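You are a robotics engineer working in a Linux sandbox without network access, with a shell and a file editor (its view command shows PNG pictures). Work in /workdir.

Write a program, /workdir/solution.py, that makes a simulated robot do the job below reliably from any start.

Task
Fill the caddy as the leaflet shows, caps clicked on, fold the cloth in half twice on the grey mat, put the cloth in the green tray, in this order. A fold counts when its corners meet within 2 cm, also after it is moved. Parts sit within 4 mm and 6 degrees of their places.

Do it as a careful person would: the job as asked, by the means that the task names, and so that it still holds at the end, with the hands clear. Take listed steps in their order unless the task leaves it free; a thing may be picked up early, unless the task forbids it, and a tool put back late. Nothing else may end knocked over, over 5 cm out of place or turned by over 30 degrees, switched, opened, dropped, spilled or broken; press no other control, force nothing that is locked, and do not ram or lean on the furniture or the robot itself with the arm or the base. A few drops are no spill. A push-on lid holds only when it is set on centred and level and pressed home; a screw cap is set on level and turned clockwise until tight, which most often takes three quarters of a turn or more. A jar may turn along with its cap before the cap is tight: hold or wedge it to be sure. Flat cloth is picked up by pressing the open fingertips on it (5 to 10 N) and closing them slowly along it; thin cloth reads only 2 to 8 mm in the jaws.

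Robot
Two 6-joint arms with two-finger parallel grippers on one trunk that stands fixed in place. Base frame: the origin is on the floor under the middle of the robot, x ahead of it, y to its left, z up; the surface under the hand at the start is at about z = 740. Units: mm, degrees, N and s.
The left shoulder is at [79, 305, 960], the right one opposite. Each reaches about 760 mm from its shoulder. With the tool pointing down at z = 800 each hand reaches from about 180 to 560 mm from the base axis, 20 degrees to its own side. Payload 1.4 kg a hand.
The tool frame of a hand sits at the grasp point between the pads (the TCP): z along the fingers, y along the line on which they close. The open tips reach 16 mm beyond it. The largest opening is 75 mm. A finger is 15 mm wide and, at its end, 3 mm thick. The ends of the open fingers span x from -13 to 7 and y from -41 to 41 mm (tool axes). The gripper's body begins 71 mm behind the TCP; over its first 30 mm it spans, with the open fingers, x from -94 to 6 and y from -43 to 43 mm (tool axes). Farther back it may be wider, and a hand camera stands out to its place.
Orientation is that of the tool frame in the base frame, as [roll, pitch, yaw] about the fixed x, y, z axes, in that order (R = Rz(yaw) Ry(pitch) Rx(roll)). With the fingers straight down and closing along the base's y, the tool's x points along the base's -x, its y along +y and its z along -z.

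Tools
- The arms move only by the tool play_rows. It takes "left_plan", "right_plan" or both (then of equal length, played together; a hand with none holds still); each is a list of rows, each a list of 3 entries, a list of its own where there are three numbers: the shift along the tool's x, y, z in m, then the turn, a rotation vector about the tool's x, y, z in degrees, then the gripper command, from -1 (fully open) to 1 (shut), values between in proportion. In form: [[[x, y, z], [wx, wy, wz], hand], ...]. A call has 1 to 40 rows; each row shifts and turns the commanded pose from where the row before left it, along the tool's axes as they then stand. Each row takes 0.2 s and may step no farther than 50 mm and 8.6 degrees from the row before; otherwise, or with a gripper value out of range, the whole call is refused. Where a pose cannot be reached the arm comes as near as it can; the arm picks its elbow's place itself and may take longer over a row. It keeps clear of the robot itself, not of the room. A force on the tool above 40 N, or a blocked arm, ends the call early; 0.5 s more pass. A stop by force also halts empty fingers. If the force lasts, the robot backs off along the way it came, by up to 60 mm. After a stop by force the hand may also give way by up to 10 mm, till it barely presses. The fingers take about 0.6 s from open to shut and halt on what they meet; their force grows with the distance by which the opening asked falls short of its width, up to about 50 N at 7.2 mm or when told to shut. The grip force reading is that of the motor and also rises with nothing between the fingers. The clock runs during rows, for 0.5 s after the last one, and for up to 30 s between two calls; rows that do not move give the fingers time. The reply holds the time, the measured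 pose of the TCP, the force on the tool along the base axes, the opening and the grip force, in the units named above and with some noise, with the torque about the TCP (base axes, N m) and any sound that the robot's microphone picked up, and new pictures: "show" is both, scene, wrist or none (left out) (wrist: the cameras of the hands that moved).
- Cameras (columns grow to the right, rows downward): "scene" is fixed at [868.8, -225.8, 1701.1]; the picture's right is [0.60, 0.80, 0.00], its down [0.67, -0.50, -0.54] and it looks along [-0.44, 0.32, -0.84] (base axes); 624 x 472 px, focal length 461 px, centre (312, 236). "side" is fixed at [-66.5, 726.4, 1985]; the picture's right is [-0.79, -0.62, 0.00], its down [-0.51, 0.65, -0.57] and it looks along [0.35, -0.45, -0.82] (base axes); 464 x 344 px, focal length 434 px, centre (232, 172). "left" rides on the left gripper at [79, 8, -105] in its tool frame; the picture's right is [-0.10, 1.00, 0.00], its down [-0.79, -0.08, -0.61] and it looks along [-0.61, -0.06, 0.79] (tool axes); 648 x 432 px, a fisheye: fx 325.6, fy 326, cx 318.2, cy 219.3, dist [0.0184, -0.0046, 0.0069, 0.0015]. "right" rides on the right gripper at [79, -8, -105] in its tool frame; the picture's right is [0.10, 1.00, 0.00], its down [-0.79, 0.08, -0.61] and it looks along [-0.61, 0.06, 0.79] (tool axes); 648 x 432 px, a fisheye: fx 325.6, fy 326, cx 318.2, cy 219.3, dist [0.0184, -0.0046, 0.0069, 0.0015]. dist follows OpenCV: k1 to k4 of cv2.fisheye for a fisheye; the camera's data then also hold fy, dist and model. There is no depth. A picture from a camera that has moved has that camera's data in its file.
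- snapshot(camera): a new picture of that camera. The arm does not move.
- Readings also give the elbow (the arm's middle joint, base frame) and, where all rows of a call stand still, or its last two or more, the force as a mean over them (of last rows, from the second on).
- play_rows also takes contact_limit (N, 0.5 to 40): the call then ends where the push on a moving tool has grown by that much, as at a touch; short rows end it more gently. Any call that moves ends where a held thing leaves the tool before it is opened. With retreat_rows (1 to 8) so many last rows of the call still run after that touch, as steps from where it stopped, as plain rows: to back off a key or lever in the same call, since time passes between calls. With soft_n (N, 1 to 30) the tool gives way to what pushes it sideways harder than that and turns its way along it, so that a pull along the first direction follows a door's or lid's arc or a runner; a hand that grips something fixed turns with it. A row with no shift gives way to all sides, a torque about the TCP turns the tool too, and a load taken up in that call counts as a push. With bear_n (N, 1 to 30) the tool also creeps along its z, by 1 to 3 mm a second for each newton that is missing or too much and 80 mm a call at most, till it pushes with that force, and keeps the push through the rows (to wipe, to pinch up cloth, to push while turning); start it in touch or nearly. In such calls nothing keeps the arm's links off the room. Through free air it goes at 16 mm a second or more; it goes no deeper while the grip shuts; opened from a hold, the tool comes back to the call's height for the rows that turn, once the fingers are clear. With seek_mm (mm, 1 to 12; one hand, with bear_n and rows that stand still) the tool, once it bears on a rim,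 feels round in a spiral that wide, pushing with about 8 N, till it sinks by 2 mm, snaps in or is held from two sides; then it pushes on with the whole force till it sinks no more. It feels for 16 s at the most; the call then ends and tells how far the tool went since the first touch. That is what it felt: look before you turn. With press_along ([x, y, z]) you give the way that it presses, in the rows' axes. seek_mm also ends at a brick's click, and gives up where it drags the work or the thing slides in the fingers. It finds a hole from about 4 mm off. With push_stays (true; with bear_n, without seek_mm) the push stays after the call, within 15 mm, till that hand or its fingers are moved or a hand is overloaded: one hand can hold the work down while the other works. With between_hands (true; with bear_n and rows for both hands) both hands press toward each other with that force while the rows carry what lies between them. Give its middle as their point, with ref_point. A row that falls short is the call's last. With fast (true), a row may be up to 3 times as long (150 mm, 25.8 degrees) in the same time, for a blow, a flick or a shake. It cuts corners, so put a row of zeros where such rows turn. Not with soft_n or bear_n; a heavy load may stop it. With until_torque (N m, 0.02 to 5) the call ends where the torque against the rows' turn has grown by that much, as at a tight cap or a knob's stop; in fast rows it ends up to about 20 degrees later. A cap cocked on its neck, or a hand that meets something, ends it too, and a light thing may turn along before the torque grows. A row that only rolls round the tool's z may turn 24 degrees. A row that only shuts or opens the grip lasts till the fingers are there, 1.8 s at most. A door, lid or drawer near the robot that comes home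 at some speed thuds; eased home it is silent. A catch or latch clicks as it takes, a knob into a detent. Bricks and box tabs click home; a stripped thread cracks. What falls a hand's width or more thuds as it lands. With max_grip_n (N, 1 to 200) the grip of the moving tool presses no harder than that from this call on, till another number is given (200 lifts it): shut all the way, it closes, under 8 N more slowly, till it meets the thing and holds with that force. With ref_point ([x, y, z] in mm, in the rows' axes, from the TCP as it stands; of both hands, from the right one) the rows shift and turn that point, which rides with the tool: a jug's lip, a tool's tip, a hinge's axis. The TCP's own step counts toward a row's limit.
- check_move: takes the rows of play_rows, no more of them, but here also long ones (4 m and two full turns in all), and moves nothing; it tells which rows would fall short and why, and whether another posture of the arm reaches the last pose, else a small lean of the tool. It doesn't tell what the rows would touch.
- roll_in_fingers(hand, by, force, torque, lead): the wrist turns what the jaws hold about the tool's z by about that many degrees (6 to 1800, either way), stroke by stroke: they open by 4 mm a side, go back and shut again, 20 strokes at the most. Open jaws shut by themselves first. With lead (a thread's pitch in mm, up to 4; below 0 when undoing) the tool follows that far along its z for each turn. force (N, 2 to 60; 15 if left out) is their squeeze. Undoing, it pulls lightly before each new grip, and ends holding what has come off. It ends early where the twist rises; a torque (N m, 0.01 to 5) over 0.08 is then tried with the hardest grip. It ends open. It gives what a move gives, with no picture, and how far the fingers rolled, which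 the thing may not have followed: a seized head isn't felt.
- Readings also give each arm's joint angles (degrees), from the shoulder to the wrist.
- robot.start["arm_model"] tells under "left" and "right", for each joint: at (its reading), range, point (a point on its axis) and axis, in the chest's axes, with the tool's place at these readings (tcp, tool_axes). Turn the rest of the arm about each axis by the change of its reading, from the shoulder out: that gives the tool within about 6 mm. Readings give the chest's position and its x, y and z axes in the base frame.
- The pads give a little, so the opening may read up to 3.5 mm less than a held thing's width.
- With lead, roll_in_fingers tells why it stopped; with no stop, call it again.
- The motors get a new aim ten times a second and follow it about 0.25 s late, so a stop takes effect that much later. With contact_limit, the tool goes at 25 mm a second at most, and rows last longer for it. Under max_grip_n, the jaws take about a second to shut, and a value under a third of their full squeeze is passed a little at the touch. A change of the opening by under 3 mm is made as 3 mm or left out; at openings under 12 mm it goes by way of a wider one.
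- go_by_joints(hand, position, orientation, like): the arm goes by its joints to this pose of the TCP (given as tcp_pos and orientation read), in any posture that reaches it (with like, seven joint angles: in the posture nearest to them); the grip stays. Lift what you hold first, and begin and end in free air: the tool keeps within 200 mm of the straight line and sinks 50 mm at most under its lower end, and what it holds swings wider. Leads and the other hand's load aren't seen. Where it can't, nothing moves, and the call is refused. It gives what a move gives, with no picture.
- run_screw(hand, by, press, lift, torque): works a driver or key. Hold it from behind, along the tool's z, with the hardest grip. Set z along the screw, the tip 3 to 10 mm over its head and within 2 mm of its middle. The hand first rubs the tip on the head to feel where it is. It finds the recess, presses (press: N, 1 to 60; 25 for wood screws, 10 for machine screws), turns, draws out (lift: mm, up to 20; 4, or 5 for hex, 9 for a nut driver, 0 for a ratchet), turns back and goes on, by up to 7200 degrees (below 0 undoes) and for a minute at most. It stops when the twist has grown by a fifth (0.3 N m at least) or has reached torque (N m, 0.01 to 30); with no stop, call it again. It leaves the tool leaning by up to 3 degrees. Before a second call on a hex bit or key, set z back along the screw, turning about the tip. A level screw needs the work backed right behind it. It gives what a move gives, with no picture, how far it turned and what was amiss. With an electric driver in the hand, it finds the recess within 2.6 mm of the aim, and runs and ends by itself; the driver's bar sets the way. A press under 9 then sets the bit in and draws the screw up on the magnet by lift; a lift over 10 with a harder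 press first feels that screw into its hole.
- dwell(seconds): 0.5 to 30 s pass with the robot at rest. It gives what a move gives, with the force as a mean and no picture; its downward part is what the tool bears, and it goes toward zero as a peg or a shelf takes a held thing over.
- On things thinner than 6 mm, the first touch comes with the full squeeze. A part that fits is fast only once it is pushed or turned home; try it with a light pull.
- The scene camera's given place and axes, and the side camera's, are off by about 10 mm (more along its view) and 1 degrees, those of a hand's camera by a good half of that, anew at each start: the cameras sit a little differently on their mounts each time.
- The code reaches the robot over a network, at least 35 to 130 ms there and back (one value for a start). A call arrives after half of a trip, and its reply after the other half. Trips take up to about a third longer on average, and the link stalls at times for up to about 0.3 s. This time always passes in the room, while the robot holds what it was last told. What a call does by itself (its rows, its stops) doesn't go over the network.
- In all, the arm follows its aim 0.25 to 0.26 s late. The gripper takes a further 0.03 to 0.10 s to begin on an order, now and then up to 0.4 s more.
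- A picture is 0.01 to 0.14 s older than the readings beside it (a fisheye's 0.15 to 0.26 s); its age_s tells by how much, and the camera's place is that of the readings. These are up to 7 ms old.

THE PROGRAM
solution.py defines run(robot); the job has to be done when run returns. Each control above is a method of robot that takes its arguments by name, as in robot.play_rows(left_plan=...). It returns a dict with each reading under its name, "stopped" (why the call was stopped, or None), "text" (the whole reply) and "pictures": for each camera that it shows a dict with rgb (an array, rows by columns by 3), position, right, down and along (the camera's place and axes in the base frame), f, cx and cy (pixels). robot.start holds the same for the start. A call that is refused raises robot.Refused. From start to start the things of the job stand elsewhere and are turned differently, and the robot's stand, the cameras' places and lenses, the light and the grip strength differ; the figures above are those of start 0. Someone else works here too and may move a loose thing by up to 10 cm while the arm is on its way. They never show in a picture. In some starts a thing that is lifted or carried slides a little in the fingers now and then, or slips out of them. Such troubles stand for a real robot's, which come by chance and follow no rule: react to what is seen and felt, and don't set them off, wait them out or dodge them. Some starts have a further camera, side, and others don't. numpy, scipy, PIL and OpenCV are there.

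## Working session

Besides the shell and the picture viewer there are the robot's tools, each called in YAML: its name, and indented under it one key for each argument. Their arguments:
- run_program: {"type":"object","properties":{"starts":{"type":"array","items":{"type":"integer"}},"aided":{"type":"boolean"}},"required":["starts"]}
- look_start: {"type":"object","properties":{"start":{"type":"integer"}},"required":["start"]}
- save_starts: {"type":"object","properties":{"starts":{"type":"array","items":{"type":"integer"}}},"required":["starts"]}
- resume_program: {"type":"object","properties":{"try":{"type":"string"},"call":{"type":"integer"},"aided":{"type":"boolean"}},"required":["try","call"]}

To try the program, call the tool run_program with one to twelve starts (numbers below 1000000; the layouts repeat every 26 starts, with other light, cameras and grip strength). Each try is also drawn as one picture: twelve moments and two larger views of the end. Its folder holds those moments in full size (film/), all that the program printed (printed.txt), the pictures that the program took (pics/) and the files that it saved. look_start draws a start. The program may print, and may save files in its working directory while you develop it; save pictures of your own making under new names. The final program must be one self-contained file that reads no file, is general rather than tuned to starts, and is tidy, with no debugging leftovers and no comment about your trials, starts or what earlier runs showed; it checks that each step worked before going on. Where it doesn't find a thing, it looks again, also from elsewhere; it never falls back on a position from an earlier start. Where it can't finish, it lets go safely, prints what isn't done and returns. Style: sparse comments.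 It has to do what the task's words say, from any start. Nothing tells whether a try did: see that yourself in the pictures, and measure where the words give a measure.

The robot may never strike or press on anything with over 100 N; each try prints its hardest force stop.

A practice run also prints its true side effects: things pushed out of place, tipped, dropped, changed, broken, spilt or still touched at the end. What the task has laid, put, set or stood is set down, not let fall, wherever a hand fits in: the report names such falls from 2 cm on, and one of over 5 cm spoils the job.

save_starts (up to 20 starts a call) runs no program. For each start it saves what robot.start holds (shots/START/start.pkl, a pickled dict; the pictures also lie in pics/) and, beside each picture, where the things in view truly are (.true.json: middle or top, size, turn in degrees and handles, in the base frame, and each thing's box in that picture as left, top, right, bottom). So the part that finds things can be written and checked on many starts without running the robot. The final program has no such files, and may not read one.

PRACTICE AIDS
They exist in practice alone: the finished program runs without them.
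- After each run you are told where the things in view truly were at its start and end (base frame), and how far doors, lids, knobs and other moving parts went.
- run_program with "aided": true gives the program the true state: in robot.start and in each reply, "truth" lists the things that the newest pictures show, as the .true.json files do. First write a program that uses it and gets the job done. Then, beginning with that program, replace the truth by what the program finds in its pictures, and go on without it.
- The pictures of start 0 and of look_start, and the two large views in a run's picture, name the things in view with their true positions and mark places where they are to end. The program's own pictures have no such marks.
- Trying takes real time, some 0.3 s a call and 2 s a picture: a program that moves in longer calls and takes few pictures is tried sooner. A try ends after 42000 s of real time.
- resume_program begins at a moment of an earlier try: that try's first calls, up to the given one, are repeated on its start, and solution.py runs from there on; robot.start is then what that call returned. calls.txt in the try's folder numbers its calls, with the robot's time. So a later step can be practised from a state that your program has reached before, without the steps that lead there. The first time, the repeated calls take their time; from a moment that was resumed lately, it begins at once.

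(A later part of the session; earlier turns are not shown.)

View /workdir/tmp/a.png

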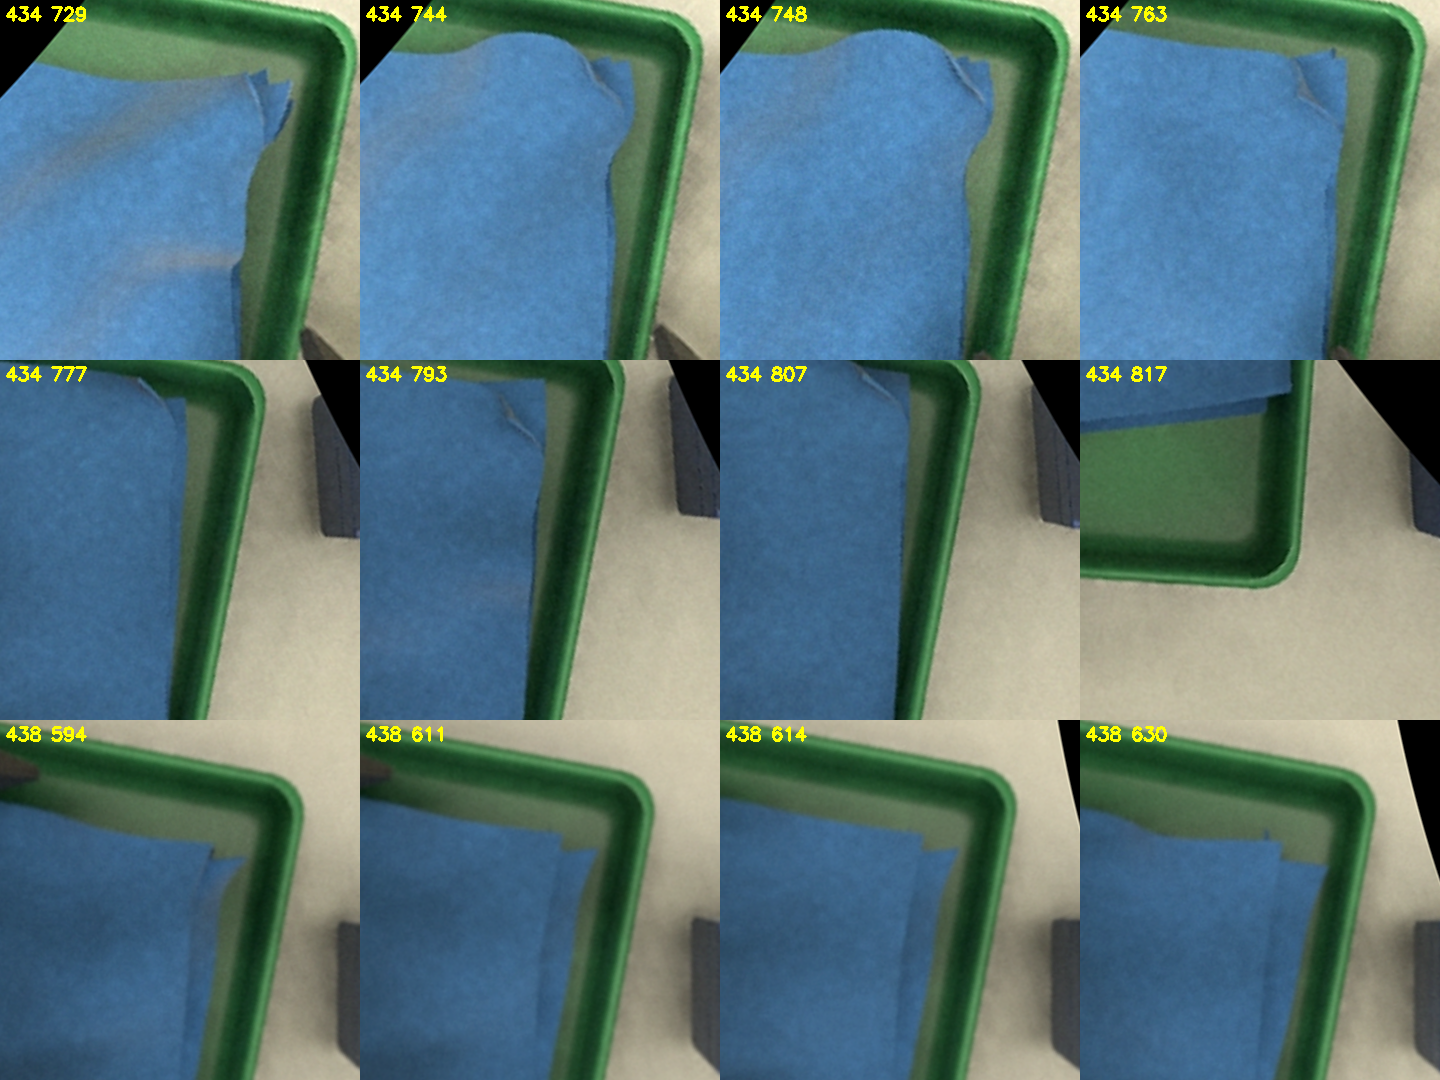

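```bash
cd /workdir && cat t204.py; sed -n 1,175p src/i_plan.py | grep -v "# dev"
```

```text
from t193 import *
d=latest()[23];F=sorted(glob.glob(d+'/ck_*'),key=lambda f:int(f.split('ck_')[1].split('_')[0]))
b=load(F[0]);cap=[c for c in b.caps if c.colour=='red'][0];P=cap.pose.shifted(np.array([18,-56,0.]));cap.pose=P
if P.R[1,2]<0: P=P*END_FOR_END
cap.pose=P;print(cap.middle(),P.R[:,2],'now',b.taking(cap))
s=b.sequence()
with b.foreseen(s[:s.index(cap)]): print('later',b.taking(cap))
seat=b.clearing_ahead(cap)
if seat:
    c,st=b.choose(cap,b.takes(cap),seat);print('bring',c,st and b.desc(st),st and st.arm.slack(st.arm.joints(st.tool)))
b=load([f for f in F if 'green-cap' in f][0]);cap=[c for c in b.caps if c.colour=='red'][0];cap.pose=P
print([(o.arm.side,o.skew,round(o.cost.min())) for o in b.takes(cap)])
for k in range(4):
    cap.failures=k
    try: st,seat=b.plan(cap,b.seat(cap))
    except Stuck as e: print(e);continue
    a=st.arm;print(k,b.desc(st),round(b.plan_cost),seat.base is not None,st.way.round(),st.opening,[round(float(a.slack(a.joints(st.tool.shifted(t*st.way)))),1) for t in (0,.25,.5,.75,1)],a.joints(st.tool).round())
    print('   ',[round(float(a.slack(a.joints(st.tool.shifted(t*unit(st.tool.p-SHOULDER[a.side]))))),1) for t in (1,2,4,8)])
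PAD = np.array([.75, 0, 9])
HOPELESS = 100.
SPINS = Pose(np.zeros(3), rot(2, np.arange(0, 360, 10)))
HALF_TURNS = Pose(np.zeros(3), rot(2, np.array([0, 180])))
CORNERS = np.array([[-5.5, 0, 16, 0], [7, 0, 16, 0], [-62, 0, -38, 0], [-88, 0, -49, 0], [79, 0, -105, 18]])


def stack(poses):
    return Pose([pose.p for pose in poses], [pose.R for pose in poses])


class Holds:
    """Poses of a thing in the tool's frame, with the width between the jaws and how poor each hold is."""

    def __init__(self, pose, width, cost):
        self.pose, self.width, self.cost = pose, np.array(width, float), np.array(cost, float)

    def __getitem__(self, index):
        return Holds(self.pose[index], self.width[index], self.cost[index])

    def across(self):
        return np.abs(self.pose.R[..., 1, 2]) < .5


def holds_on(shape, stations, ends=(), rolls=(0,), swings=range(0, 360, 6)):
    """Holds across a thing at stations (x, y, z, width, cost), and by its two ends."""
    rows = [(*station, depth, roll, swing) for station in stations for depth in (7, 10, 13) for roll in rolls for swing in swings]
    rows += [(*station, depth, 90, swing) for station in ends for depth in (9, 13) for swing in (0, 3, 7)]
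    rows = np.array(rows, float)
    width, cost, depth, roll, swing = rows[:, 3:].T
    R = rot(1, swing) @ rot(0, roll)
    pose = Pose(PAD + np.outer(depth - PAD[2], UP) - (R @ rows[:, :3, None])[..., 0], R)
    body = hand_balls('left', OPEN)
    free = gap(shape.solids, carry_balls(pose.inv(), body[body[:, 3] > 0])) > 8
    return Holds(pose, width, cost + np.interp(depth, [7, 10, 13], [0, 1, 5]))[free]


HOLDS = {MARKER: holds_on(MARKER, [(0, 0, 46, 18, 1), (0, 0, 60, 18, 0), (0, 0, 96, 17.3, 2), (0, 0, 105, 14, 4)]),
         CAP: holds_on(CAP, [(0, 0, 11, 20, 2), (0, 0, 20, 20, 0), (0, 0, 29, 20, .5)], [(0, 0, 20, 39.5, 1)]),
         BOTTLE: holds_on(BOTTLE, [(0, 0, 48, 36.5, 0), (0, 0, 66, 36.5, 0), (0, 0, 95, 22, 9)], swings=range(180, 360, 6)),
         ERASER: holds_on(ERASER, [(x, 0, 22, 44.5, abs(x) / 20) for x in (-45, -30, -15, 0, 15, 30, 45)]),
         CADDY: holds_on(CADDY, [(x, 30, 36, 40, abs(x) / 20) for x in (-44, 0, 44)], rolls=(0, 180))}
RESTS = {MARKER: [lying(-64, 0, 9, 0)], CAP: [lying(-20, 0, 10, 0)] * 2 + [Pose()], BOTTLE: [Pose()] * 2 + [lying(-58, 0, 19, 0)],
         ERASER: [Pose()]}
SKEWS = {CAP: [(yaw, 0) for yaw in (-15, 15, -28, 28)], MARKER: [(-12, 0), (12, 0)], BOTTLE: [], CADDY: [(0, -10), (0, 10), (0, -18), (0, 18)],
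         ERASER: [(yaw, lean) for yaw in (0, -15, 15) for lean in (0, -10, 10, -18, 18)][1:]}


class Seat:
    """Where a thing belongs: poses relative to a base, how poor each is, and how deep the thing is sunk."""

    def __init__(self, base, places, depth, costs=0.):
        self.base, self.places, self.depth, self.costs = base, stack(places), depth, costs

    def frame(self):
        return self.base.pose if self.base else Pose()

    def poses(self):
        return self.frame() * self.places

    def mouth(self):
        return self.poses().p[0, 2] + self.depth


class Stance:
    """Where a hand takes or leaves a thing, and the way by which the empty hand comes or goes."""

    def __init__(self, arm, holds, opening, tool, way):
        self.arm, self.hold, self.width, self.opening, self.tool, self.way = arm, holds.pose, float(holds.width), opening, tool, way


class Options:
    """The costs of an arm having a thing at each of some poses, for each of some holds.

    A skew (yaw, lean) sets the jaws at a slant; they straighten the thing as they close."""

    def __init__(self, arm, shape, poses, holds, solids, spare, lift, skew=(0, 0)):
        self.arm, self.holds, self.skew = arm, holds, np.hypot(*skew)
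        self.spare = spare + self.skew / 2
        twins = {ERASER: HALF_TURNS, CADDY: HALF_TURNS[:1]}.get(shape, SPINS)
        pads = (poses[:, None] * twins[None] * (holds.pose.inv() * Pose(PAD))[:, None, None])[...]
        slant = rot(2, skew[0]) @ turn(skew[1] * poses.R[:, :, 0])
        self.tools = Pose(pads.p - .2 * abs(skew[1]) * UP, slant[:, None] @ pads.R) * Pose(-PAD)
        low = carry_balls(self.tools, CORNERS)
        index = np.nonzero((self.tools.R[..., 2, 2] < .1) & ((low[..., 2] - low[..., 3]).min(-1) > TABLE - 2))
        cost, tools = np.full(self.tools.R.shape[:3], np.inf), self.tools[index]
        balls = carry_balls(poses, shape.balls)
        above = (balls[..., 2] + balls[..., 3]).max(-1)[index[1]] - tools.p[:, 2]
        rise = UP - tools.R[..., 1] * tools.R[:, 2:, 1]
        ways = np.where(above[:, None] < 25, (above[:, None] + 42) * unit(rise), (50 + 35 * tools.R[:, 2:, 2] ** 2) * -tools.R[..., 2])
        reach = np.min([arm.slack(arm.joints(tools.shifted(shift))) for shift in (0, lift * UP, ways)], 0)
        clear = np.where(reach > 1.5, 14., -1)
        for shift in (0 * ways, ways / 2, 0 * ways + lift * UP, ways, ways / 4, 0 * ways + lift / 2 * UP):
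            for width in np.unique(holds.width):
                left = np.nonzero((clear > 1.5) & (holds.width[index[0]] == width))[0]
                for part in np.array_split(left, len(left) // 1500 + 1):
                    balls = arm.balls(np.nan_to_num(arm.joints(tools[part].shifted(shift[part]))), width + self.spare)
                    balls[..., 3] += 4 * (balls[..., 3] > 0)
                    clear[part] = np.minimum(clear[part], gap(solids, balls, 14.))
        if self.skew:
            room = lambda poses: gap(solids[2:], carry_balls(poses, shape.balls), 1.)
            clear[room(tools * holds.pose[index[0]]) < 2 * min(room(poses).min(), -1)] = -1
        cost[index] = np.where(clear > 1.5, 30 / np.maximum(clear, 1) + 40 / (np.clip(reach, 0, 25) + 2), np.inf)
        self.ways = np.zeros(cost.shape + (3,))
        self.ways[index] = ways
        self.cost, self.spin = cost.min(2) + self.skew / 2, cost.argmin(2)

    def stance(self, hold, pose):
        index = hold, pose, self.spin[hold, pose]
        return Stance(self.arm, self.holds[hold], self.holds.width[hold] + self.spare, self.tools[index], self.ways[index])


class Planner(Survey):
    """Chooses how to take hold of things and where to put them down."""

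    def surroundings(self, arm, skip):
        """What a hand must keep off at close quarters; the fingertips may graze the table."""
        return [box(-2000, 2000, -2000, 2000, 0, TABLE - 4), box(-MAT_HALF, MAT_HALF, -MAT_HALF, MAT_HALF, -50, -4).at(self.mat)
                ] + self.obstacles(arm, skip)[1:]

    def options(self, arm, thing, poses, holds, spare=13, lift=35, skew=(0, 0)):
        return Options(arm, thing.shape, poses, holds, self.surroundings(arm, [thing]), spare, lift, skew)

    def takes(self, thing):
        """Ways to take a thing where it is; slanted ones only where square ones are poor."""
        holds, poses, spare = HOLDS[thing.shape], stack([thing.pose]), 7 if thing.base else 13
        found = [self.options(arm, thing, poses, holds, spare) for arm in self.arms]
        if min((options.cost[:, 0] + holds.cost).min() for options in found) > 15:
            found += [self.options(arm, thing, poses, holds, spare, skew=skew) for arm in self.arms for skew in SKEWS[thing.shape]]
        return [options for options in found if np.isfinite(options.cost).any()]

    def leaves(self, arm, thing, seat, holds):
        options = self.options(arm, thing, seat.poses(), holds, 5, max(seat.depth + 10, 30))
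        options.cost = np.where(holds.across()[:, None] | (seat.base is None), options.cost + seat.costs, np.inf)
        return options

    def clearings(self, thing, seat):
        """Places on the bare table to put a thing down, with the cost of bringing it to its seat from there."""
        draw = lambda low, high: self.chance.uniform(low, high, 1500)
        rests = RESTS[thing.shape]
        kinds = np.arange(1500) % len(rests)
        poses = self.mat * Pose(np.c_[draw(-190, 120), draw(MAT_HALF + 25, 490), draw(-2, -2)], rot(2, draw(0, 360))) * stack(rests)[kinds]
        balls = carry_balls(poses, thing.shape.balls)
        edge = carry_balls(self.mat.inv() * poses, thing.shape.balls)
        room = gap(self.fixtures[1:] + self.scenery([thing]), balls, 40.)
        room[((edge[..., 1] - edge[..., 3]).min(1) < MAT_HALF + 8) | (edge[..., 0].min(1) < -200)] = 0
        best = np.concatenate([np.argsort(-room * (kinds == k), kind='stable')[:36 // len(rests)] for k in range(len(rests))])
        poses, onward, holds = poses[best], np.full(36, np.inf), HOLDS[thing.shape]
        for arm in self.arms:
            cost = self.leaves(arm, thing, seat, holds).cost.min(1) + holds.cost + 6 * (arm is self.right)
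            few = self.some(cost)
            onward = np.r_[[onward], self.options(arm, thing, poses, holds[few]).cost + cost[few, None]].min(0)
        toppled = (thing.shape is BOTTLE) * (1 - poses.R[:, 2, 2])
        return Seat(None, list(poses), 0, np.where(room[best] > 10, onward + 50 * toppled, np.inf))

    def some(self, cost, count=50):
        return np.argsort(cost + self.chance.uniform(0, 5, len(cost)))[:min(np.isfinite(cost).sum(), count)]

    def choose(self, thing, takes, seat):
        """The cost and stance of the best take from which the thing can go straight to the seat."""
        best, holds = (np.inf, None), HOLDS[thing.shape]
        jams = thing.shape is ERASER and seat.base is not None
        for arm in self.arms:
            mine = [options for options in takes if options.arm is arm]
            if mine:
                first = np.array([options.cost[:, 0] + jams * options.skew for options in mine]) + holds.cost + 6 * (arm is self.right)
                first += self.chance.uniform(0, 8 * thing.failures, first.shape)
                few = self.some(first.min(0), 50 if len(seat.places.p) > 30 else 400)
                cost = first.min(0)[few] + self.leaves(arm, thing, seat, holds[few]).cost.min(1)
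                if cost.min() < best[0]:
                    hold = few[cost.argmin()]
                    best = cost.min(), mine[first[:, hold].argmin()].stance(hold, 0)
        return best

    def plan(self, thing, seat):
```

```bash
cd /workdir && sed -n '/def take(/,/^    def [a-z_]*(self.*):$/p' src/j_hands.py | grep -v "# dev" | head -70; sed -n '/def bring/,/^    def [a-z_]*(self.*):$/p;/def approach/,/^    def [a-z_]*(self.*):$/p' src/j_hands.py src/k_caddy.py | grep -v "# dev" | head -90; cat var.sh
```

```text
    def take(self, thing, stance):
        arm, planned = stance.arm, thing.pose
        self.park(self.other(arm))
        self.grip(arm, stance.opening, 1)
        self.travel(arm, arm.joints(stance.tool.shifted(stance.way)))
        view = self.look(arm)
        if not self.refit(thing, view, hidden_counts=True) or norm((thing.pose * planned.inv() * stance.tool).p - stance.tool.p) > 8:
            raise Stuck(f'the {thing.name} has moved')
        tool, way = thing.pose * planned.inv() * stance.tool, unit(stance.way)
        tool = Pose(tool.p, rot(2, bearing((tool.R @ stance.tool.R.T)[:, 0])) @ stance.tool.R)
        self.glide(arm, tool.shifted(22 * way))
        self.settle(arm, (tool * Pose(PAD)).p + 22 * way, PAD, 1.5)
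        self.glide(arm, tool, 8)
        self.settle(arm, (tool * Pose(PAD)).p, PAD, 1., 2)
        if norm((arm.tool() * Pose(PAD)).p - (tool * Pose(PAD)).p) > 6:
            self.relax(arm)
            self.withdraw(arm, stance.way)
            raise Stuck(f'the fingers met something beside the {thing.name}')
        self.grip(arm, 0, 1, max_grip_n=SQUEEZE[thing.shape])
        arm.held, arm.hold, arm.grasp, thing.base = thing, stance.hold, stance.hold, None
        if not -5 < arm.opening - stance.width < .4 * (stance.opening - stance.width):
            self.let_go(arm, stance.opening)
            self.withdraw(arm, stance.way)
            raise Stuck(f'the {thing.name} was missed')
        self.glide(arm, arm.tool().shifted(35 * UP), 10)

    def slides(self, arm):
    def bring(self, thing, where):
        """Moves a thing that is in the way to the place that a function names, if it names one."""
        for attempt in range(3):
            try:
                if not (thing.pose and where()):
                    return
                self.spot(thing)
                seat = where()
                stance = seat and self.choose(thing, self.takes(thing), seat)[1]
                if stance:
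                    self.take(thing, stance)
                    self.put(stance.arm, seat)
                    self.find(thing)
                return
            except Stuck as trouble:
                self.rescue()

    def sits(self, thing, view):
#!/bin/bash
# var.sh FROM 'variants' builds...
echo "$1" > tmp/from; echo "$2" > tmp/variants; rm -rf tmp/lock; mkdir tmp/lock; shift 2; python3 build.py "$@"
```

```bash
cd /workdir && ./var.sh none "[dict(n='x')]" dbg cdbg full >/dev/null; cat > t205.py <<'E'
from t193 import *
import time
d=latest()[23];F=sorted(glob.glob(d+'/ck_*'),key=lambda f:int(f.split('ck_')[1].split('_')[0]))
b=load([f for f in F if 'green-cap' in f][0]);b0=load(F[0]);cap0=[c for c in b0.caps if c.colour=='red'][0];P=cap0.pose.shifted(np.array([18,-56,0.]))
if P.R[1,2]<0: P=P*END_FOR_END
cap=[c for c in b.caps if c.colour=='red'][0];cap.pose=P;cap.base=None;print(cap.middle(),P.R[:,2])
for arm in b.arms:
  for skew in [(0,0),(15,0),(-15,0),(28,0),(-28,0),(36,0),(-36,0),(0,15),(0,-15),(15,15),(15,-15),(-15,15),(-15,-15)]:
    o=b.options(arm,cap,stack([P]),HOLDS[CAP],13,skew=skew)
    if np.isfinite(o.cost).any():
        h=o.cost[:,0].argmin();st=o.stance(h,0);print(arm.side,skew,round(o.cost.min()),st.width,round(slant(st.tool)),round(float(arm.slack(arm.joints(st.tool))),1))
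E
time python3 t205.py
```

```text
[696.7  59.2 750.7] [-1.   0.1  0. ]
real	0m3.126s
user	0m2.992s
sys	0m0.097s
```

```bash
cd /workdir && cat > tmp/e.py <<'E'
from ed import *
f='src/m_cloth.py'
sub(f,'''"""Smooths the corners if they stand up or have parted, and evens them up."""''','''"""Smooths the corners if they stand up, evens them up if they have parted, and tells whether they then meet."""''')
sub(f,'''K('close3', 7), 3, widest=18.5)
''','''K('close3', 7), 3, widest=18.5)
            height, lag = self.tips(corner, edges)
            log('    height %.0f lag %.0f %.0f' % (height, norm(lag), lag @ out), (self.corners()[[2, 1, 0, 3], 2] - corner[2]).round())  # dev
        return norm(lag) < 20
''')
sub(f,'''        with suppress(Stuck):
            self.flatten(corner, out)
''','''        meet = False
        with suppress(Stuck):
            meet = self.flatten(corner, out)
''')
sub(f,'''            raise Stuck('the cloth does not lie in the tray')
''','''            raise Stuck('the cloth does not lie in the tray')
        if not meet:
            raise Stuck('the corners were not seen to meet within 2 cm in the tray')
''')
E
PYTHONPATH=. python3 tmp/e.py; python3 build.py final && diff solution.py dev/final220.txt; python3 -c "import solution"; sed -n '/def rescue/,/^    def [a-z_]*(self.*):$/p' solution.py; cp solution.py dev/final222.txt
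```

```text
2530c2530
<         """Smooths the corners if they stand up, evens them up if they have parted, and tells whether they then meet."""
---
>         """Smooths the corners if they stand up or have parted, and evens them up."""
2538,2539d2537
<             height, lag = self.tips(corner, edges)
<         return norm(lag) < 20
2549d2546
<         meet = False
2551c2548
<             meet = self.flatten(corner, out)
---
>             self.flatten(corner, out)
2557,2558d2553
<         if not meet:
<             raise Stuck('the corners were not seen to meet within 2 cm in the tray')
    def rescue(self):
        """After a step that failed: lifts the hands clear, and puts down what they still hold."""
        for arm in self.arms:
            for attempt in range(3):
                with suppress(Stuck):
                    thing = arm.held
                    if thing:
                        self.grip(arm, 0, 2)
                    if thing and arm.opening < 9:
                        self.lose(arm)
                    if arm.tool().p[2] < TABLE + 190:
                        with suppress(Stuck):
                            self.glide(arm, arm.tool().shifted(40 * UP), 10)
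                    if arm.held:
                        self.put(arm, self.clearings(thing, self.seat(thing) if thing.shape in RESTS else None))
                    break

    def bring(self, thing, where):
```

```bash
cd /workdir && grep -n "^HELD\|HELD,\|TWO_PLIES =" solution.py; sed -n '/def watch/,/^    def [a-z_]*(self.*):$/p;/def park/,/^    def [a-z_]*(self.*):$/p' solution.py
```

```text
1927:HELD = 1.1
2159:TWO_PLIES = 1.85
    def park(self, arm):
        self.travel(arm, PARK[arm.side])


def spot_cloth(picture):
    """Rough place of the cloth in a picture of a fixed camera."""
    red, green, blue = np.moveaxis(picture['rgb'] / np.percentile(picture['rgb'].min(2) + 1., 95), -1, 0)
    count, _, stats, centres = cv2.connectedComponentsWithStats(np.uint8((blue > 1.5 * red) & (blue > 1.1 * green) & (blue > .33)))
    if count < 2 or stats[1:, 4].max() < (picture['f'] / 15) ** 2:
        return None
    u, v = (centres[1 + stats[1:, 4].argmax()] - [picture['cx'], picture['cy']]) / picture['f']
    ray = np.array(picture['along']) + u * np.array(picture['right']) + v * np.array(picture['down'])
    return picture['position'] + ray * (MAT - picture['position'][2]) / ray[2]


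class Survey(Motion):
    """Calibrates the arms and keeps track of what is on the table."""

    def outlooks(self, arm, centre, count, scatter=140.):
    def watch(self, arm, spot, offset=200 * UP):
        """A picture of a spot from about so far off, past the open fingers."""
        draw = lambda low, high: self.chance.uniform(low, high, 4000)
        R = turn(np.degrees(np.arccos(unit(offset)[2])) * unit(np.cross(UP, offset))) @ aim(draw(-180, 180), draw(-40, 5), draw(-22, 22))
        offsets = -norm(offset) * R @ SIGHT
        q = arm.joints(Pose(spot + offsets - R @ arm.mount.p, R))
        cost, good = norm((q - arm.q) * EFFORT) / 6 + norm(offsets - offset), np.nonzero(arm.slack(q) > 5)[0]
        good = good[np.argsort(cost[good])][:300]
        if len(good):
            balls = arm.balls(q[good], ANY_OPENING)
            good = good[(gap(self.obstacles(arm), balls) > 12) & (gap(self.other(arm).solids(), balls, 50) > 40)]
        if not len(good):
            raise Stuck('no camera can be brought over the cloth')
        self.travel(arm, q[good[0]])
        self.grip(arm, OPEN)
        return self.look(arm)

    def drag(self, arm, goal):
```

run_program:
  starts: [441,442,443,444,445,446,447,448,449,450]

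```text
start 441: the program ran to its end; ended at 1204 s after 600 calls; force stops 0; side effects: none; picture: runs/222_start441/film.png
truly, at the start (base frame, mm): marker caddy middle [531.0, 236.0, 763.0], turned -93.0 degrees; black marker middle [373.0, 347.0, 755.0], turned -90.0 degrees; blue marker middle [373.0, 435.0, 755.0], turned -90.0 degrees; red marker middle [373.0, 305.0, 755.0], turned -90.0 degrees; green marker middle [373.0, 391.0, 755.0], turned -90.0 degrees; board eraser middle [633.0, 394.0, 755.0], turned -176.0 degrees; board spray bottle middle [641.0, 237.0, 798.0], turned -132.0 degrees; black marker cap middle [423.0, 211.0, 750.0], turned -44.0 degrees; blue marker cap middle [662.0, 304.0, 750.0], turned 117.0 degrees; red marker cap middle [472.0, 390.0, 750.0], turned 93.0 degrees; green marker cap middle [269.0, 402.0, 750.0], turned 58.0 degrees; cloth middle [486.0, -24.0, 744.0], its own corners [[313.0, 106.0, 743.0], [355.0, -197.0, 743.0], [659.0, -149.0, 743.0], [619.0, 137.0, 743.0]], 99% lying open; grey mat top [484.0, -55.0, 742.0], turned -90.0 degrees; tray top [612.0, -365.0, 744.0], turned -86.0 degrees
truly, at the end (base frame, mm): marker caddy middle [531.0, 236.0, 763.0], turned -93.0 degrees; black marker middle [564.0, 300.0, 810.0], turned -137.0 degrees; blue marker middle [562.0, 257.0, 810.0], turned -73.0 degrees; red marker middle [560.0, 212.0, 810.0], turned -148.0 degrees; green marker middle [558.0, 169.0, 810.0], turned -59.0 degrees; board eraser middle [512.0, 266.0, 761.0], turned 88.0 degrees; board spray bottle middle [507.0, 178.0, 804.0], turned -168.0 degrees; black marker cap middle [564.0, 300.0, 864.0], turned 129.0 degrees; blue marker cap middle [562.0, 257.0, 864.0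], turned -170.0 degrees; red marker cap middle [560.0, 212.0, 864.0], turned -163.0 degrees; green marker cap middle [558.0, 169.0, 864.0], turned -154.0 degrees; cloth middle [607.0, -387.0, 748.0], its own corners [[687.0, -453.0, 750.0], [682.0, -453.0, 747.0], [684.0, -453.0, 745.0], [685.0, -453.0, 752.0]], 26% lying open; grey mat top [484.0, -55.0, 742.0], turned -90.0 degrees; tray top [599.0, -374.0, 744.0], turned -88.0 degrees
Done

start 442: the program ran to its end; ended at 1329 s after 665 calls; force stops 0; side effects: none; picture: runs/222_start442/film.png
truly, at the start (base frame, mm): marker caddy middle [598.0, 318.0, 764.0], turned 62.0 degrees; black marker middle [373.0, 447.0, 755.0], turned -90.0 degrees; blue marker middle [373.0, 535.0, 755.0], turned -90.0 degrees; red marker middle [373.0, 405.0, 755.0], turned -90.0 degrees; green marker middle [373.0, 491.0, 755.0], turned -90.0 degrees; board eraser middle [590.0, 507.0, 755.0], turned 161.0 degrees; board spray bottle middle [312.0, 299.0, 798.0], turned 27.0 degrees; black marker cap middle [473.0, 379.0, 750.0], turned 96.0 degrees; blue marker cap middle [448.0, 322.0, 750.0], turned 25.0 degrees; red marker cap middle [458.0, 271.0, 750.0], turned -10.0 degrees; green marker cap middle [359.0, 366.0, 750.0], turned -173.0 degrees; cloth middle [445.0, 37.0, 744.0], its own corners [[273.0, 169.0, 741.0], [312.0, -134.0, 743.0], [617.0, -90.0, 743.0], [580.0, 196.0, 743.0]], 99% lying open; grey mat top [484.0, 45.0, 742.0], turned -90.0 degrees; tray top [589.0, -276.0, 744.0], turned -92.0 degrees
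truly, at the end (base frame, mm): marker caddy middle [597.0, 318.0, 764.0], turned 61.0 degrees; black marker middle [539.0, 277.0, 812.0], turned -42.0 degrees; blue marker middle [561.0, 315.0, 811.0], turned -45.0 degrees; red marker middle [582.0, 352.0, 811.0], turned -137.0 degrees; green marker middle [604.0, 391.0, 810.0], turned -128.0 degrees; board eraser middle [602.0, 284.0, 763.0], turned -119.0 degrees; board spray bottle middle [643.0, 362.0, 805.0], turned 150.0 degrees; black marker cap middle [539.0, 277.0, 866.0], turned 121.0 degrees; blue marker cap middle [561.0, 315.0, 865.0], turned 147.0 degrees; red marker cap middle [582.0, 353.0, 865.0], turned 100.0 degrees; green marker cap middle [604.0, 391.0, 865.0], turned 120.0 degrees; cloth middle [588.0, -295.0, 748.0], its own corners [[647.0, -374.0, 755.0], [653.0, -373.0, 755.0], [654.0, -371.0, 746.0], [650.0, -371.0, 756.0]], 27% lying open; grey mat top [484.0, 45.0, 742.0], turned -90.0 degrees; tray top [579.0, -282.0, 744.0], turned -95.0 degrees
Done

start 443: the program ran to its end; ended at 1623 s after 850 calls; force stops 0; side effects: none; picture: runs/222_start443/film.png
truly, at the start (base frame, mm): marker caddy middle [689.0, 77.0, 763.0], turned -174.0 degrees; black marker middle [473.0, 147.0, 755.0], turned -90.0 degrees; blue marker middle [473.0, 235.0, 755.0], turned -90.0 degrees; red marker middle [473.0, 105.0, 755.0], turned -90.0 degrees; green marker middle [473.0, 191.0, 755.0], turned -90.0 degrees; board eraser middle [657.0, 225.0, 755.0], turned -103.0 degrees; board spray bottle middle [375.0, -120.0, 798.0], turned -109.0 degrees; black marker cap middle [454.0, 25.0, 750.0], turned 161.0 degrees; blue marker cap middle [392.0, -14.0,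 750.0], turned -91.0 degrees; red marker cap middle [631.0, -65.0, 752.0], turned -139.0 degrees; green marker cap middle [362.0, 231.0, 750.0], turned 118.0 degrees; cloth middle [613.0, -254.0, 744.0], its own corners [[433.0, -133.0, 743.0], [491.0, -433.0, 743.0], [792.0, -370.0, 741.0], [738.0, -86.0, 743.0]], 99% lying open; grey mat top [584.0, -255.0, 742.0], turned -90.0 degrees; tray top [654.0, -588.0, 744.0], turned -84.0 degrees
truly, at the end (base frame, mm): marker caddy middle [685.0, 48.0, 763.0], turned -153.0 degrees; black marker middle [758.0, 51.0, 810.0], turned -128.0 degrees; blue marker middle [718.0, 32.0, 810.0], turned -144.0 degrees; red marker middle [678.0, 11.0, 810.0], turned -140.0 degrees; green marker middle [640.0, -9.0, 810.0], turned -73.0 degrees; board eraser middle [699.0, 78.0, 761.0], turned -154.0 degrees; board spray bottle middle [619.0, 39.0, 804.0], turned -63.0 degrees; black marker cap middle [758.0, 51.0, 864.0], turned 135.0 degrees; blue marker cap middle [718.0, 32.0, 864.0], turned 138.0 degrees; red marker cap middle [678.0, 11.0, 864.0], turned -171.0 degrees; green marker cap middle [640.0, -9.0, 864.0], turned 128.0 degrees; cloth middle [637.0, -601.0, 754.0], its own corners [[704.0, -679.0, 751.0], [701.0, -681.0, 745.0], [707.0, -676.0, 745.0], [701.0, -675.0, 754.0]], 21% lying open; grey mat top [584.0, -255.0, 742.0], turned -90.0 degrees; tray top [635.0, -587.0, 744.0], turned -93.0 degrees
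Done

start 444: the program ran to its end; ended at 1436 s after 702 calls; force stops 0; side effects: none; picture: runs/222_start444/film.png
truly, at the start (base frame, mm): marker caddy middle [621.0, 293.0, 763.0], turned 115.0 degrees; black marker middle [373.0, 397.0, 755.0], turned -90.0 degrees; blue marker middle [373.0, 485.0, 755.0], turned -90.0 degrees; red marker middle [373.0, 355.0, 755.0], turned -90.0 degrees; green marker middle [373.0, 441.0, 755.0], turned -90.0 degrees; board eraser middle [516.0, 470.0, 755.0], turned 110.0 degrees; board spray bottle middle [448.0, 219.0, 798.0], turned 57.0 degrees; black marker cap middle [411.0, 278.0, 750.0], turned 159.0 degrees; blue marker cap middle [315.0, 304.0, 750.0], turned 10.0 degrees; red marker cap middle [389.0, 217.0, 750.0], turned 65.0 degrees; green marker cap middle [287.0, 60.0, 751.0], turned -91.0 degrees; cloth middle [471.0, -35.0, 744.0], its own corners [[303.0, 101.0, 743.0], [333.0, -202.0, 743.0], [639.0, -167.0, 743.0], [611.0, 120.0, 743.0]], 99% lying open; grey mat top [484.0, -5.0, 742.0], turned -90.0 degrees; tray top [602.0, -321.0, 744.0], turned -103.0 degrees
truly, at the end (base frame, mm): marker caddy middle [616.0, 292.0, 763.0], turned 135.0 degrees; black marker middle [643.0, 225.0, 810.0], turned -53.0 degrees; blue marker middle [610.0, 255.0, 810.0], turned -35.0 degrees; red marker middle [579.0, 287.0, 810.0], turned -139.0 degrees; green marker middle [548.0, 318.0, 810.0], turned -130.0 degrees; board eraser middle [650.0, 288.0, 761.0], turned 135.0 degrees; board spray bottle middle [585.0, 350.0, 804.0], turned -31.0 degrees; black marker cap middle [643.0, 225.0, 864.0], turned -130.0 degrees; blue marker cap middle [610.0, 255.0, 864.0],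 turned -158.0 degrees; red marker cap middle [579.0, 287.0, 864.0], turned 151.0 degrees; green marker cap middle [548.0, 318.0, 864.0], turned 109.0 degrees; cloth middle [598.0, -325.0, 748.0], its own corners [[657.0, -407.0, 748.0], [661.0, -407.0, 747.0], [658.0, -405.0, 745.0], [660.0, -404.0, 755.0]], 26% lying open; grey mat top [484.0, -5.0, 742.0], turned -90.0 degrees; tray top [591.0, -315.0, 744.0], turned -101.0 degrees
Done

start 445: the program ran to its end; ended at 1280 s after 619 calls; force stops 0; side effects: none; picture: runs/222_start445/film.png
truly, at the start (base frame, mm): marker caddy middle [557.0, 248.0, 763.0], turned -171.0 degrees; black marker middle [373.0, 397.0, 755.0], turned -90.0 degrees; blue marker middle [373.0, 485.0, 755.0], turned -90.0 degrees; red marker middle [373.0, 355.0, 755.0], turned -90.0 degrees; green marker middle [373.0, 441.0, 755.0], turned -90.0 degrees; board eraser middle [669.0, 444.0, 755.0], turned 115.0 degrees; board spray bottle middle [512.0, 400.0, 798.0], turned -144.0 degrees; black marker cap middle [531.0, 483.0, 750.0], turned 92.0 degrees; blue marker cap middle [363.0, 272.0, 750.0], turned -70.0 degrees; red marker cap middle [464.0, 522.0, 750.0], turned -166.0 degrees; green marker cap middle [273.0, 469.0, 750.0], turned 80.0 degrees; cloth middle [473.0, -29.0, 744.0], its own corners [[293.0, 92.0, 743.0], [351.0, -208.0, 743.0], [652.0, -145.0, 743.0], [598.0, 139.0, 743.0]], 99% lying open; grey mat top [484.0, -5.0, 742.0], turned -90.0 degrees; tray top [680.0, -327.0, 744.0], turned -90.0 degrees
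truly, at the end (base frame, mm): marker caddy middle [557.0, 248.0, 763.0], turned -171.0 degrees; black marker middle [628.0, 230.0, 810.0], turned -11.0 degrees; blue marker middle [583.0, 223.0, 810.0], turned -136.0 degrees; red marker middle [540.0, 215.0, 810.0], turned -84.0 degrees; green marker middle [496.0, 208.0, 810.0], turned -32.0 degrees; board eraser middle [580.0, 271.0, 761.0], turned -171.0 degrees; board spray bottle middle [495.0, 261.0, 804.0], turned 138.0 degrees; black marker cap middle [628.0, 230.0, 864.0], turned 139.0 degrees; blue marker cap middle [583.0, 223.0, 864.0], turned 129.0 degrees; red marker cap middle [540.0, 215.0, 864.0], turned 99.0 degrees; green marker cap middle [496.0, 208.0, 864.0], turned -154.0 degrees; cloth middle [666.0, -345.0, 748.0], its own corners [[736.0, -419.0, 747.0], [735.0, -422.0, 747.0], [734.0, -418.0, 745.0], [736.0, -418.0, 752.0]], 26% lying open; grey mat top [484.0, -5.0, 742.0], turned -90.0 degrees; tray top [656.0, -332.0, 744.0], turned -92.0 degrees
Done

start 446: the program ran to its end; ended at 1225 s after 599 calls; force stops 0; side effects: none; picture: runs/222_start446/film.png
truly, at the start (base frame, mm): marker caddy middle [601.0, 348.0, 763.0], turned 131.0 degrees; black marker middle [373.0, 447.0, 755.0], turned -90.0 degrees; blue marker middle [373.0, 535.0, 755.0], turned -90.0 degrees; red marker middle [373.0, 405.0, 755.0], turned -90.0 degrees; green marker middle [373.0, 491.0, 755.0], turned -90.0 degrees; board eraser middle [580.0, 525.0, 755.0], turned 60.0 degrees; board spray bottle middle [388.0, 284.0, 798.0], turned -156.0 degrees; black marker cap middle [320.0, 331.0, 750.0], turned -85.0 degrees; blue marker cap middle [431.0, 357.0, 750.0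], turned -128.0 degrees; red marker cap middle [476.0, 251.0, 751.0], turned 85.0 degrees; green marker cap middle [487.0, 554.0, 750.0], turned 136.0 degrees; cloth middle [511.0, 55.0, 744.0], its own corners [[341.0, 189.0, 743.0], [376.0, -115.0, 743.0], [681.0, -74.0, 743.0], [648.0, 213.0, 743.0]], 99% lying open; grey mat top [484.0, 45.0, 742.0], turned -90.0 degrees; tray top [662.0, -274.0, 744.0], turned -88.0 degrees
truly, at the end (base frame, mm): marker caddy middle [602.0, 348.0, 763.0], turned 131.0 degrees; black marker middle [623.0, 278.0, 810.0], turned -54.0 degrees; blue marker middle [594.0, 311.0, 810.0], turned -36.0 degrees; red marker middle [564.0, 344.0, 810.0], turned -133.0 degrees; green marker middle [535.0, 377.0, 810.0], turned -127.0 degrees; board eraser middle [634.0, 340.0, 761.0], turned -49.0 degrees; board spray bottle middle [575.0, 408.0, 804.0], turned 98.0 degrees; black marker cap middle [623.0, 278.0, 864.0], turned 176.0 degrees; blue marker cap middle [594.0, 311.0, 864.0], turned -128.0 degrees; red marker cap middle [564.0, 344.0, 864.0], turned -131.0 degrees; green marker cap middle [535.0, 377.0, 864.0], turned -130.0 degrees; cloth middle [652.0, -291.0, 748.0], its own corners [[719.0, -364.0, 753.0], [722.0, -369.0, 754.0], [721.0, -367.0, 745.0], [720.0, -362.0, 753.0]], 26% lying open; grey mat top [484.0, 45.0, 742.0], turned -90.0 degrees; tray top [642.0, -280.0, 744.0], turned -92.0 degrees
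Done

start 447: the program ran to its end; ended at 1251 s after 634 calls; force stops 0; side effects: none; picture: runs/222_start447/film.png
truly, at the start (base frame, mm): marker caddy middle [531.0, 163.0, 764.0], turned -99.0 degrees; black marker middle [323.0, 297.0, 755.0], turned -90.0 degrees; blue marker middle [323.0, 385.0, 755.0], turned -90.0 degrees; red marker middle [323.0, 255.0, 755.0], turned -90.0 degrees; green marker middle [323.0, 341.0, 755.0], turned -90.0 degrees; board eraser middle [517.0, 336.0, 755.0], turned -20.0 degrees; board spray bottle middle [419.0, 202.0, 798.0], turned -156.0 degrees; black marker cap middle [343.0, 101.0, 751.0], turned 99.0 degrees; blue marker cap middle [231.0, 158.0, 750.0], turned -84.0 degrees; red marker cap middle [426.0, 338.0, 750.0], turned -93.0 degrees; green marker cap middle [353.0, 176.0, 750.0], turned -27.0 degrees; cloth middle [416.0, -91.0, 744.0], its own corners [[245.0, 42.0, 743.0], [282.0, -262.0, 743.0], [587.0, -219.0, 743.0], [552.0, 67.0, 746.0]], 99% lying open; grey mat top [434.0, -105.0, 742.0], turned -90.0 degrees; tray top [625.0, -400.0, 744.0], turned -85.0 degrees
truly, at the end (base frame, mm): marker caddy middle [531.0, 163.0, 764.0], turned -99.0 degrees; black marker middle [571.0, 223.0, 810.0], turned -114.0 degrees; blue marker middle [564.0, 181.0, 811.0], turned -134.0 degrees; red marker middle [557.0, 137.0, 811.0], turned -75.0 degrees; green marker middle [550.0, 94.0, 812.0], turned -64.0 degrees; board eraser middle [514.0, 194.0, 762.0], turned 81.0 degrees; board spray bottle middle [502.0, 107.0, 806.0], turned 118.0 degrees; black marker cap middle [571.0, 224.0, 865.0], turned 101.0 degrees; blue marker cap middle [564.0, 182.0, 865.0],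 turned 144.0 degrees; red marker cap middle [557.0, 137.0, 866.0], turned -167.0 degrees; green marker cap middle [550.0, 94.0, 866.0], turned -171.0 degrees; cloth middle [621.0, -432.0, 750.0], its own corners [[687.0, -493.0, 756.0], [698.0, -498.0, 756.0], [695.0, -502.0, 754.0], [694.0, -495.0, 757.0]], 26% lying open; grey mat top [434.0, -105.0, 742.0], turned -90.0 degrees; tray top [612.0, -416.0, 744.0], turned -89.0 degrees
Done

start 448: the program ran to its end; ended at 1309 s after 663 calls; force stops 0; side effects: none; picture: runs/222_start448/film.png
truly, at the start (base frame, mm): marker caddy middle [545.0, 317.0, 763.0], turned 88.0 degrees; black marker middle [323.0, 397.0, 755.0], turned -90.0 degrees; blue marker middle [323.0, 485.0, 755.0], turned -90.0 degrees; red marker middle [323.0, 355.0, 755.0], turned -90.0 degrees; green marker middle [323.0, 441.0, 755.0], turned -90.0 degrees; board eraser middle [494.0, 482.0, 755.0], turned 7.0 degrees; board spray bottle middle [415.0, 212.0, 798.0], turned 90.0 degrees; black marker cap middle [208.0, 421.0, 750.0], turned -66.0 degrees; blue marker cap middle [341.0, 232.0, 750.0], turned -174.0 degrees; red marker cap middle [415.0, 297.0, 750.0], turned -3.0 degrees; green marker cap middle [333.0, 305.0, 750.0], turned -129.0 degrees; cloth middle [410.0, 6.0, 744.0], its own corners [[239.0, 139.0, 743.0], [276.0, -165.0, 743.0], [581.0, -122.0, 743.0], [546.0, 165.0, 743.0]], 99% lying open; grey mat top [434.0, -5.0, 742.0], turned -90.0 degrees; tray top [505.0, -336.0, 744.0], turned -95.0 degrees; green tray middle [505.0, -336.0, 755.0], turned -95.0 degrees
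truly, at the end (base frame, mm): marker caddy middle [541.0, 317.0, 763.0], turned 68.0 degrees; black marker middle [489.0, 267.0, 810.0], turned -122.0 degrees; blue marker middle [505.0, 308.0, 810.0], turned -127.0 degrees; red marker middle [522.0, 349.0, 810.0], turned -125.0 degrees; green marker middle [539.0, 389.0, 810.0], turned -104.0 degrees; board eraser middle [549.0, 284.0, 761.0], turned 67.0 degrees; board spray bottle middle [580.0, 365.0, 804.0], turned 42.0 degrees; black marker cap middle [489.0, 267.0, 864.0], turned 134.0 degrees; blue marker cap middle [505.0, 308.0, 864.0], turned -112.0 degrees; red marker cap middle [522.0, 349.0, 864.0], turned 157.0 degrees; green marker cap middle [539.0, 389.0, 864.0], turned 127.0 degrees; cloth middle [513.0, -354.0, 750.0], its own corners [[575.0, -433.0, 756.0], [577.0, -431.0, 755.0], [583.0, -420.0, 751.0], [579.0, -427.0, 758.0]], 26% lying open; grey mat top [434.0, -5.0, 742.0], turned -90.0 degrees; tray top [506.0, -337.0, 744.0], turned -95.0 degrees
Done

start 449: the program ran to its end; ended at 1280 s after 601 calls; force stops 0; side effects: none; picture: runs/222_start449/film.png
truly, at the start (base frame, mm): marker caddy middle [600.0, 240.0, 763.0], turned -34.0 degrees; black marker middle [373.0, 347.0, 755.0], turned -90.0 degrees; blue marker middle [373.0, 435.0, 755.0], turned -90.0 degrees; red marker middle [373.0, 305.0, 755.0], turned -90.0 degrees; green marker middle [373.0, 391.0, 755.0], turned -90.0 degrees; board eraser middle [492.0, 425.0, 755.0], turned 103.0 degrees; board spray bottle middle [419.0, 254.0, 798.0], turned -165.0 degrees; black marker cap middle [304.0, 213.0, 750.0], turned -160.0 degrees; blue marker cap middle [267.0, 444.0,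 750.0], turned -97.0 degrees; red marker cap middle [596.0, 382.0, 750.0], turned 16.0 degrees; green marker cap middle [416.0, 181.0, 750.0], turned -50.0 degrees; cloth middle [500.0, -75.0, 744.0], its own corners [[331.0, 61.0, 743.0], [363.0, -243.0, 743.0], [669.0, -206.0, 743.0], [639.0, 81.0, 743.0]], 99% lying open; grey mat top [484.0, -55.0, 742.0], turned -90.0 degrees; tray top [533.0, -362.0, 744.0], turned -83.0 degrees
truly, at the end (base frame, mm): marker caddy middle [600.0, 240.0, 763.0], turned -34.0 degrees; black marker middle [561.0, 302.0, 810.0], turned -40.0 degrees; blue marker middle [598.0, 277.0, 810.0], turned -52.0 degrees; red marker middle [635.0, 253.0, 810.0], turned -47.0 degrees; green marker middle [670.0, 228.0, 810.0], turned -43.0 degrees; board eraser middle [565.0, 239.0, 761.0], turned -34.0 degrees; board spray bottle middle [637.0, 189.0, 804.0], turned 169.0 degrees; black marker cap middle [561.0, 302.0, 864.0], turned -134.0 degrees; blue marker cap middle [598.0, 277.0, 864.0], turned -106.0 degrees; red marker cap middle [635.0, 253.0, 864.0], turned -140.0 degrees; green marker cap middle [670.0, 228.0, 864.0], turned -145.0 degrees; cloth middle [546.0, -380.0, 748.0], its own corners [[626.0, -443.0, 751.0], [626.0, -445.0, 750.0], [623.0, -443.0, 745.0], [626.0, -442.0, 753.0]], 26% lying open; grey mat top [484.0, -55.0, 742.0], turned -90.0 degrees; tray top [536.0, -363.0, 744.0], turned -85.0 degrees
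Done

start 450: the program ran to its end; ended at 1271 s after 651 calls; force stops 0; side effects: none; picture: runs/222_start450/film.png
truly, at the start (base frame, mm): marker caddy middle [509.0, 365.0, 763.0], turned -87.0 degrees; black marker middle [373.0, 447.0, 755.0], turned -90.0 degrees; blue marker middle [373.0, 535.0, 755.0], turned -90.0 degrees; red marker middle [373.0, 405.0, 755.0], turned -90.0 degrees; green marker middle [373.0, 491.0, 755.0], turned -90.0 degrees; board eraser middle [637.0, 502.0, 755.0], turned -116.0 degrees; board spray bottle middle [415.0, 343.0, 798.0], turned -106.0 degrees; black marker cap middle [613.0, 318.0, 750.0], turned 94.0 degrees; blue marker cap middle [420.0, 271.0, 750.0], turned -88.0 degrees; red marker cap middle [431.0, 579.0, 750.0], turned -26.0 degrees; green marker cap middle [342.0, 284.0, 750.0], turned -119.0 degrees; cloth middle [509.0, 49.0, 744.0], its own corners [[362.0, 208.0, 743.0], [348.0, -97.0, 743.0], [656.0, -105.0, 743.0], [670.0, 183.0, 743.0]], 98% lying open; grey mat top [484.0, 45.0, 742.0], turned -90.0 degrees; tray top [582.0, -289.0, 744.0], turned -89.0 degrees
truly, at the end (base frame, mm): marker caddy middle [509.0, 365.0, 763.0], turned -87.0 degrees; black marker middle [536.0, 434.0, 810.0], turned -92.0 degrees; blue marker middle [538.0, 389.0, 810.0], turned -114.0 degrees; red marker middle [540.0, 344.0, 810.0], turned -22.0 degrees; green marker middle [542.0, 302.0, 810.0], turned -42.0 degrees; board eraser middle [486.0, 393.0, 761.0], turned -87.0 degrees; board spray bottle middle [491.0, 305.0, 804.0], turned -124.0 degrees; black marker cap middle [536.0, 434.0, 864.0], turned 157.0 degrees; blue marker cap middle [538.0, 389.0, 864.0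], turned 173.0 degrees; red marker cap middle [540.0, 344.0, 864.0], turned -133.0 degrees; green marker cap middle [542.0, 302.0, 864.0], turned 151.0 degrees; cloth middle [595.0, -305.0, 751.0], its own corners [[667.0, -374.0, 754.0], [667.0, -371.0, 752.0], [671.0, -362.0, 750.0], [671.0, -372.0, 758.0]], 25% lying open; grey mat top [484.0, 45.0, 742.0], turned -90.0 degrees; tray top [582.0, -289.0, 744.0], turned -89.0 degrees
Done
```

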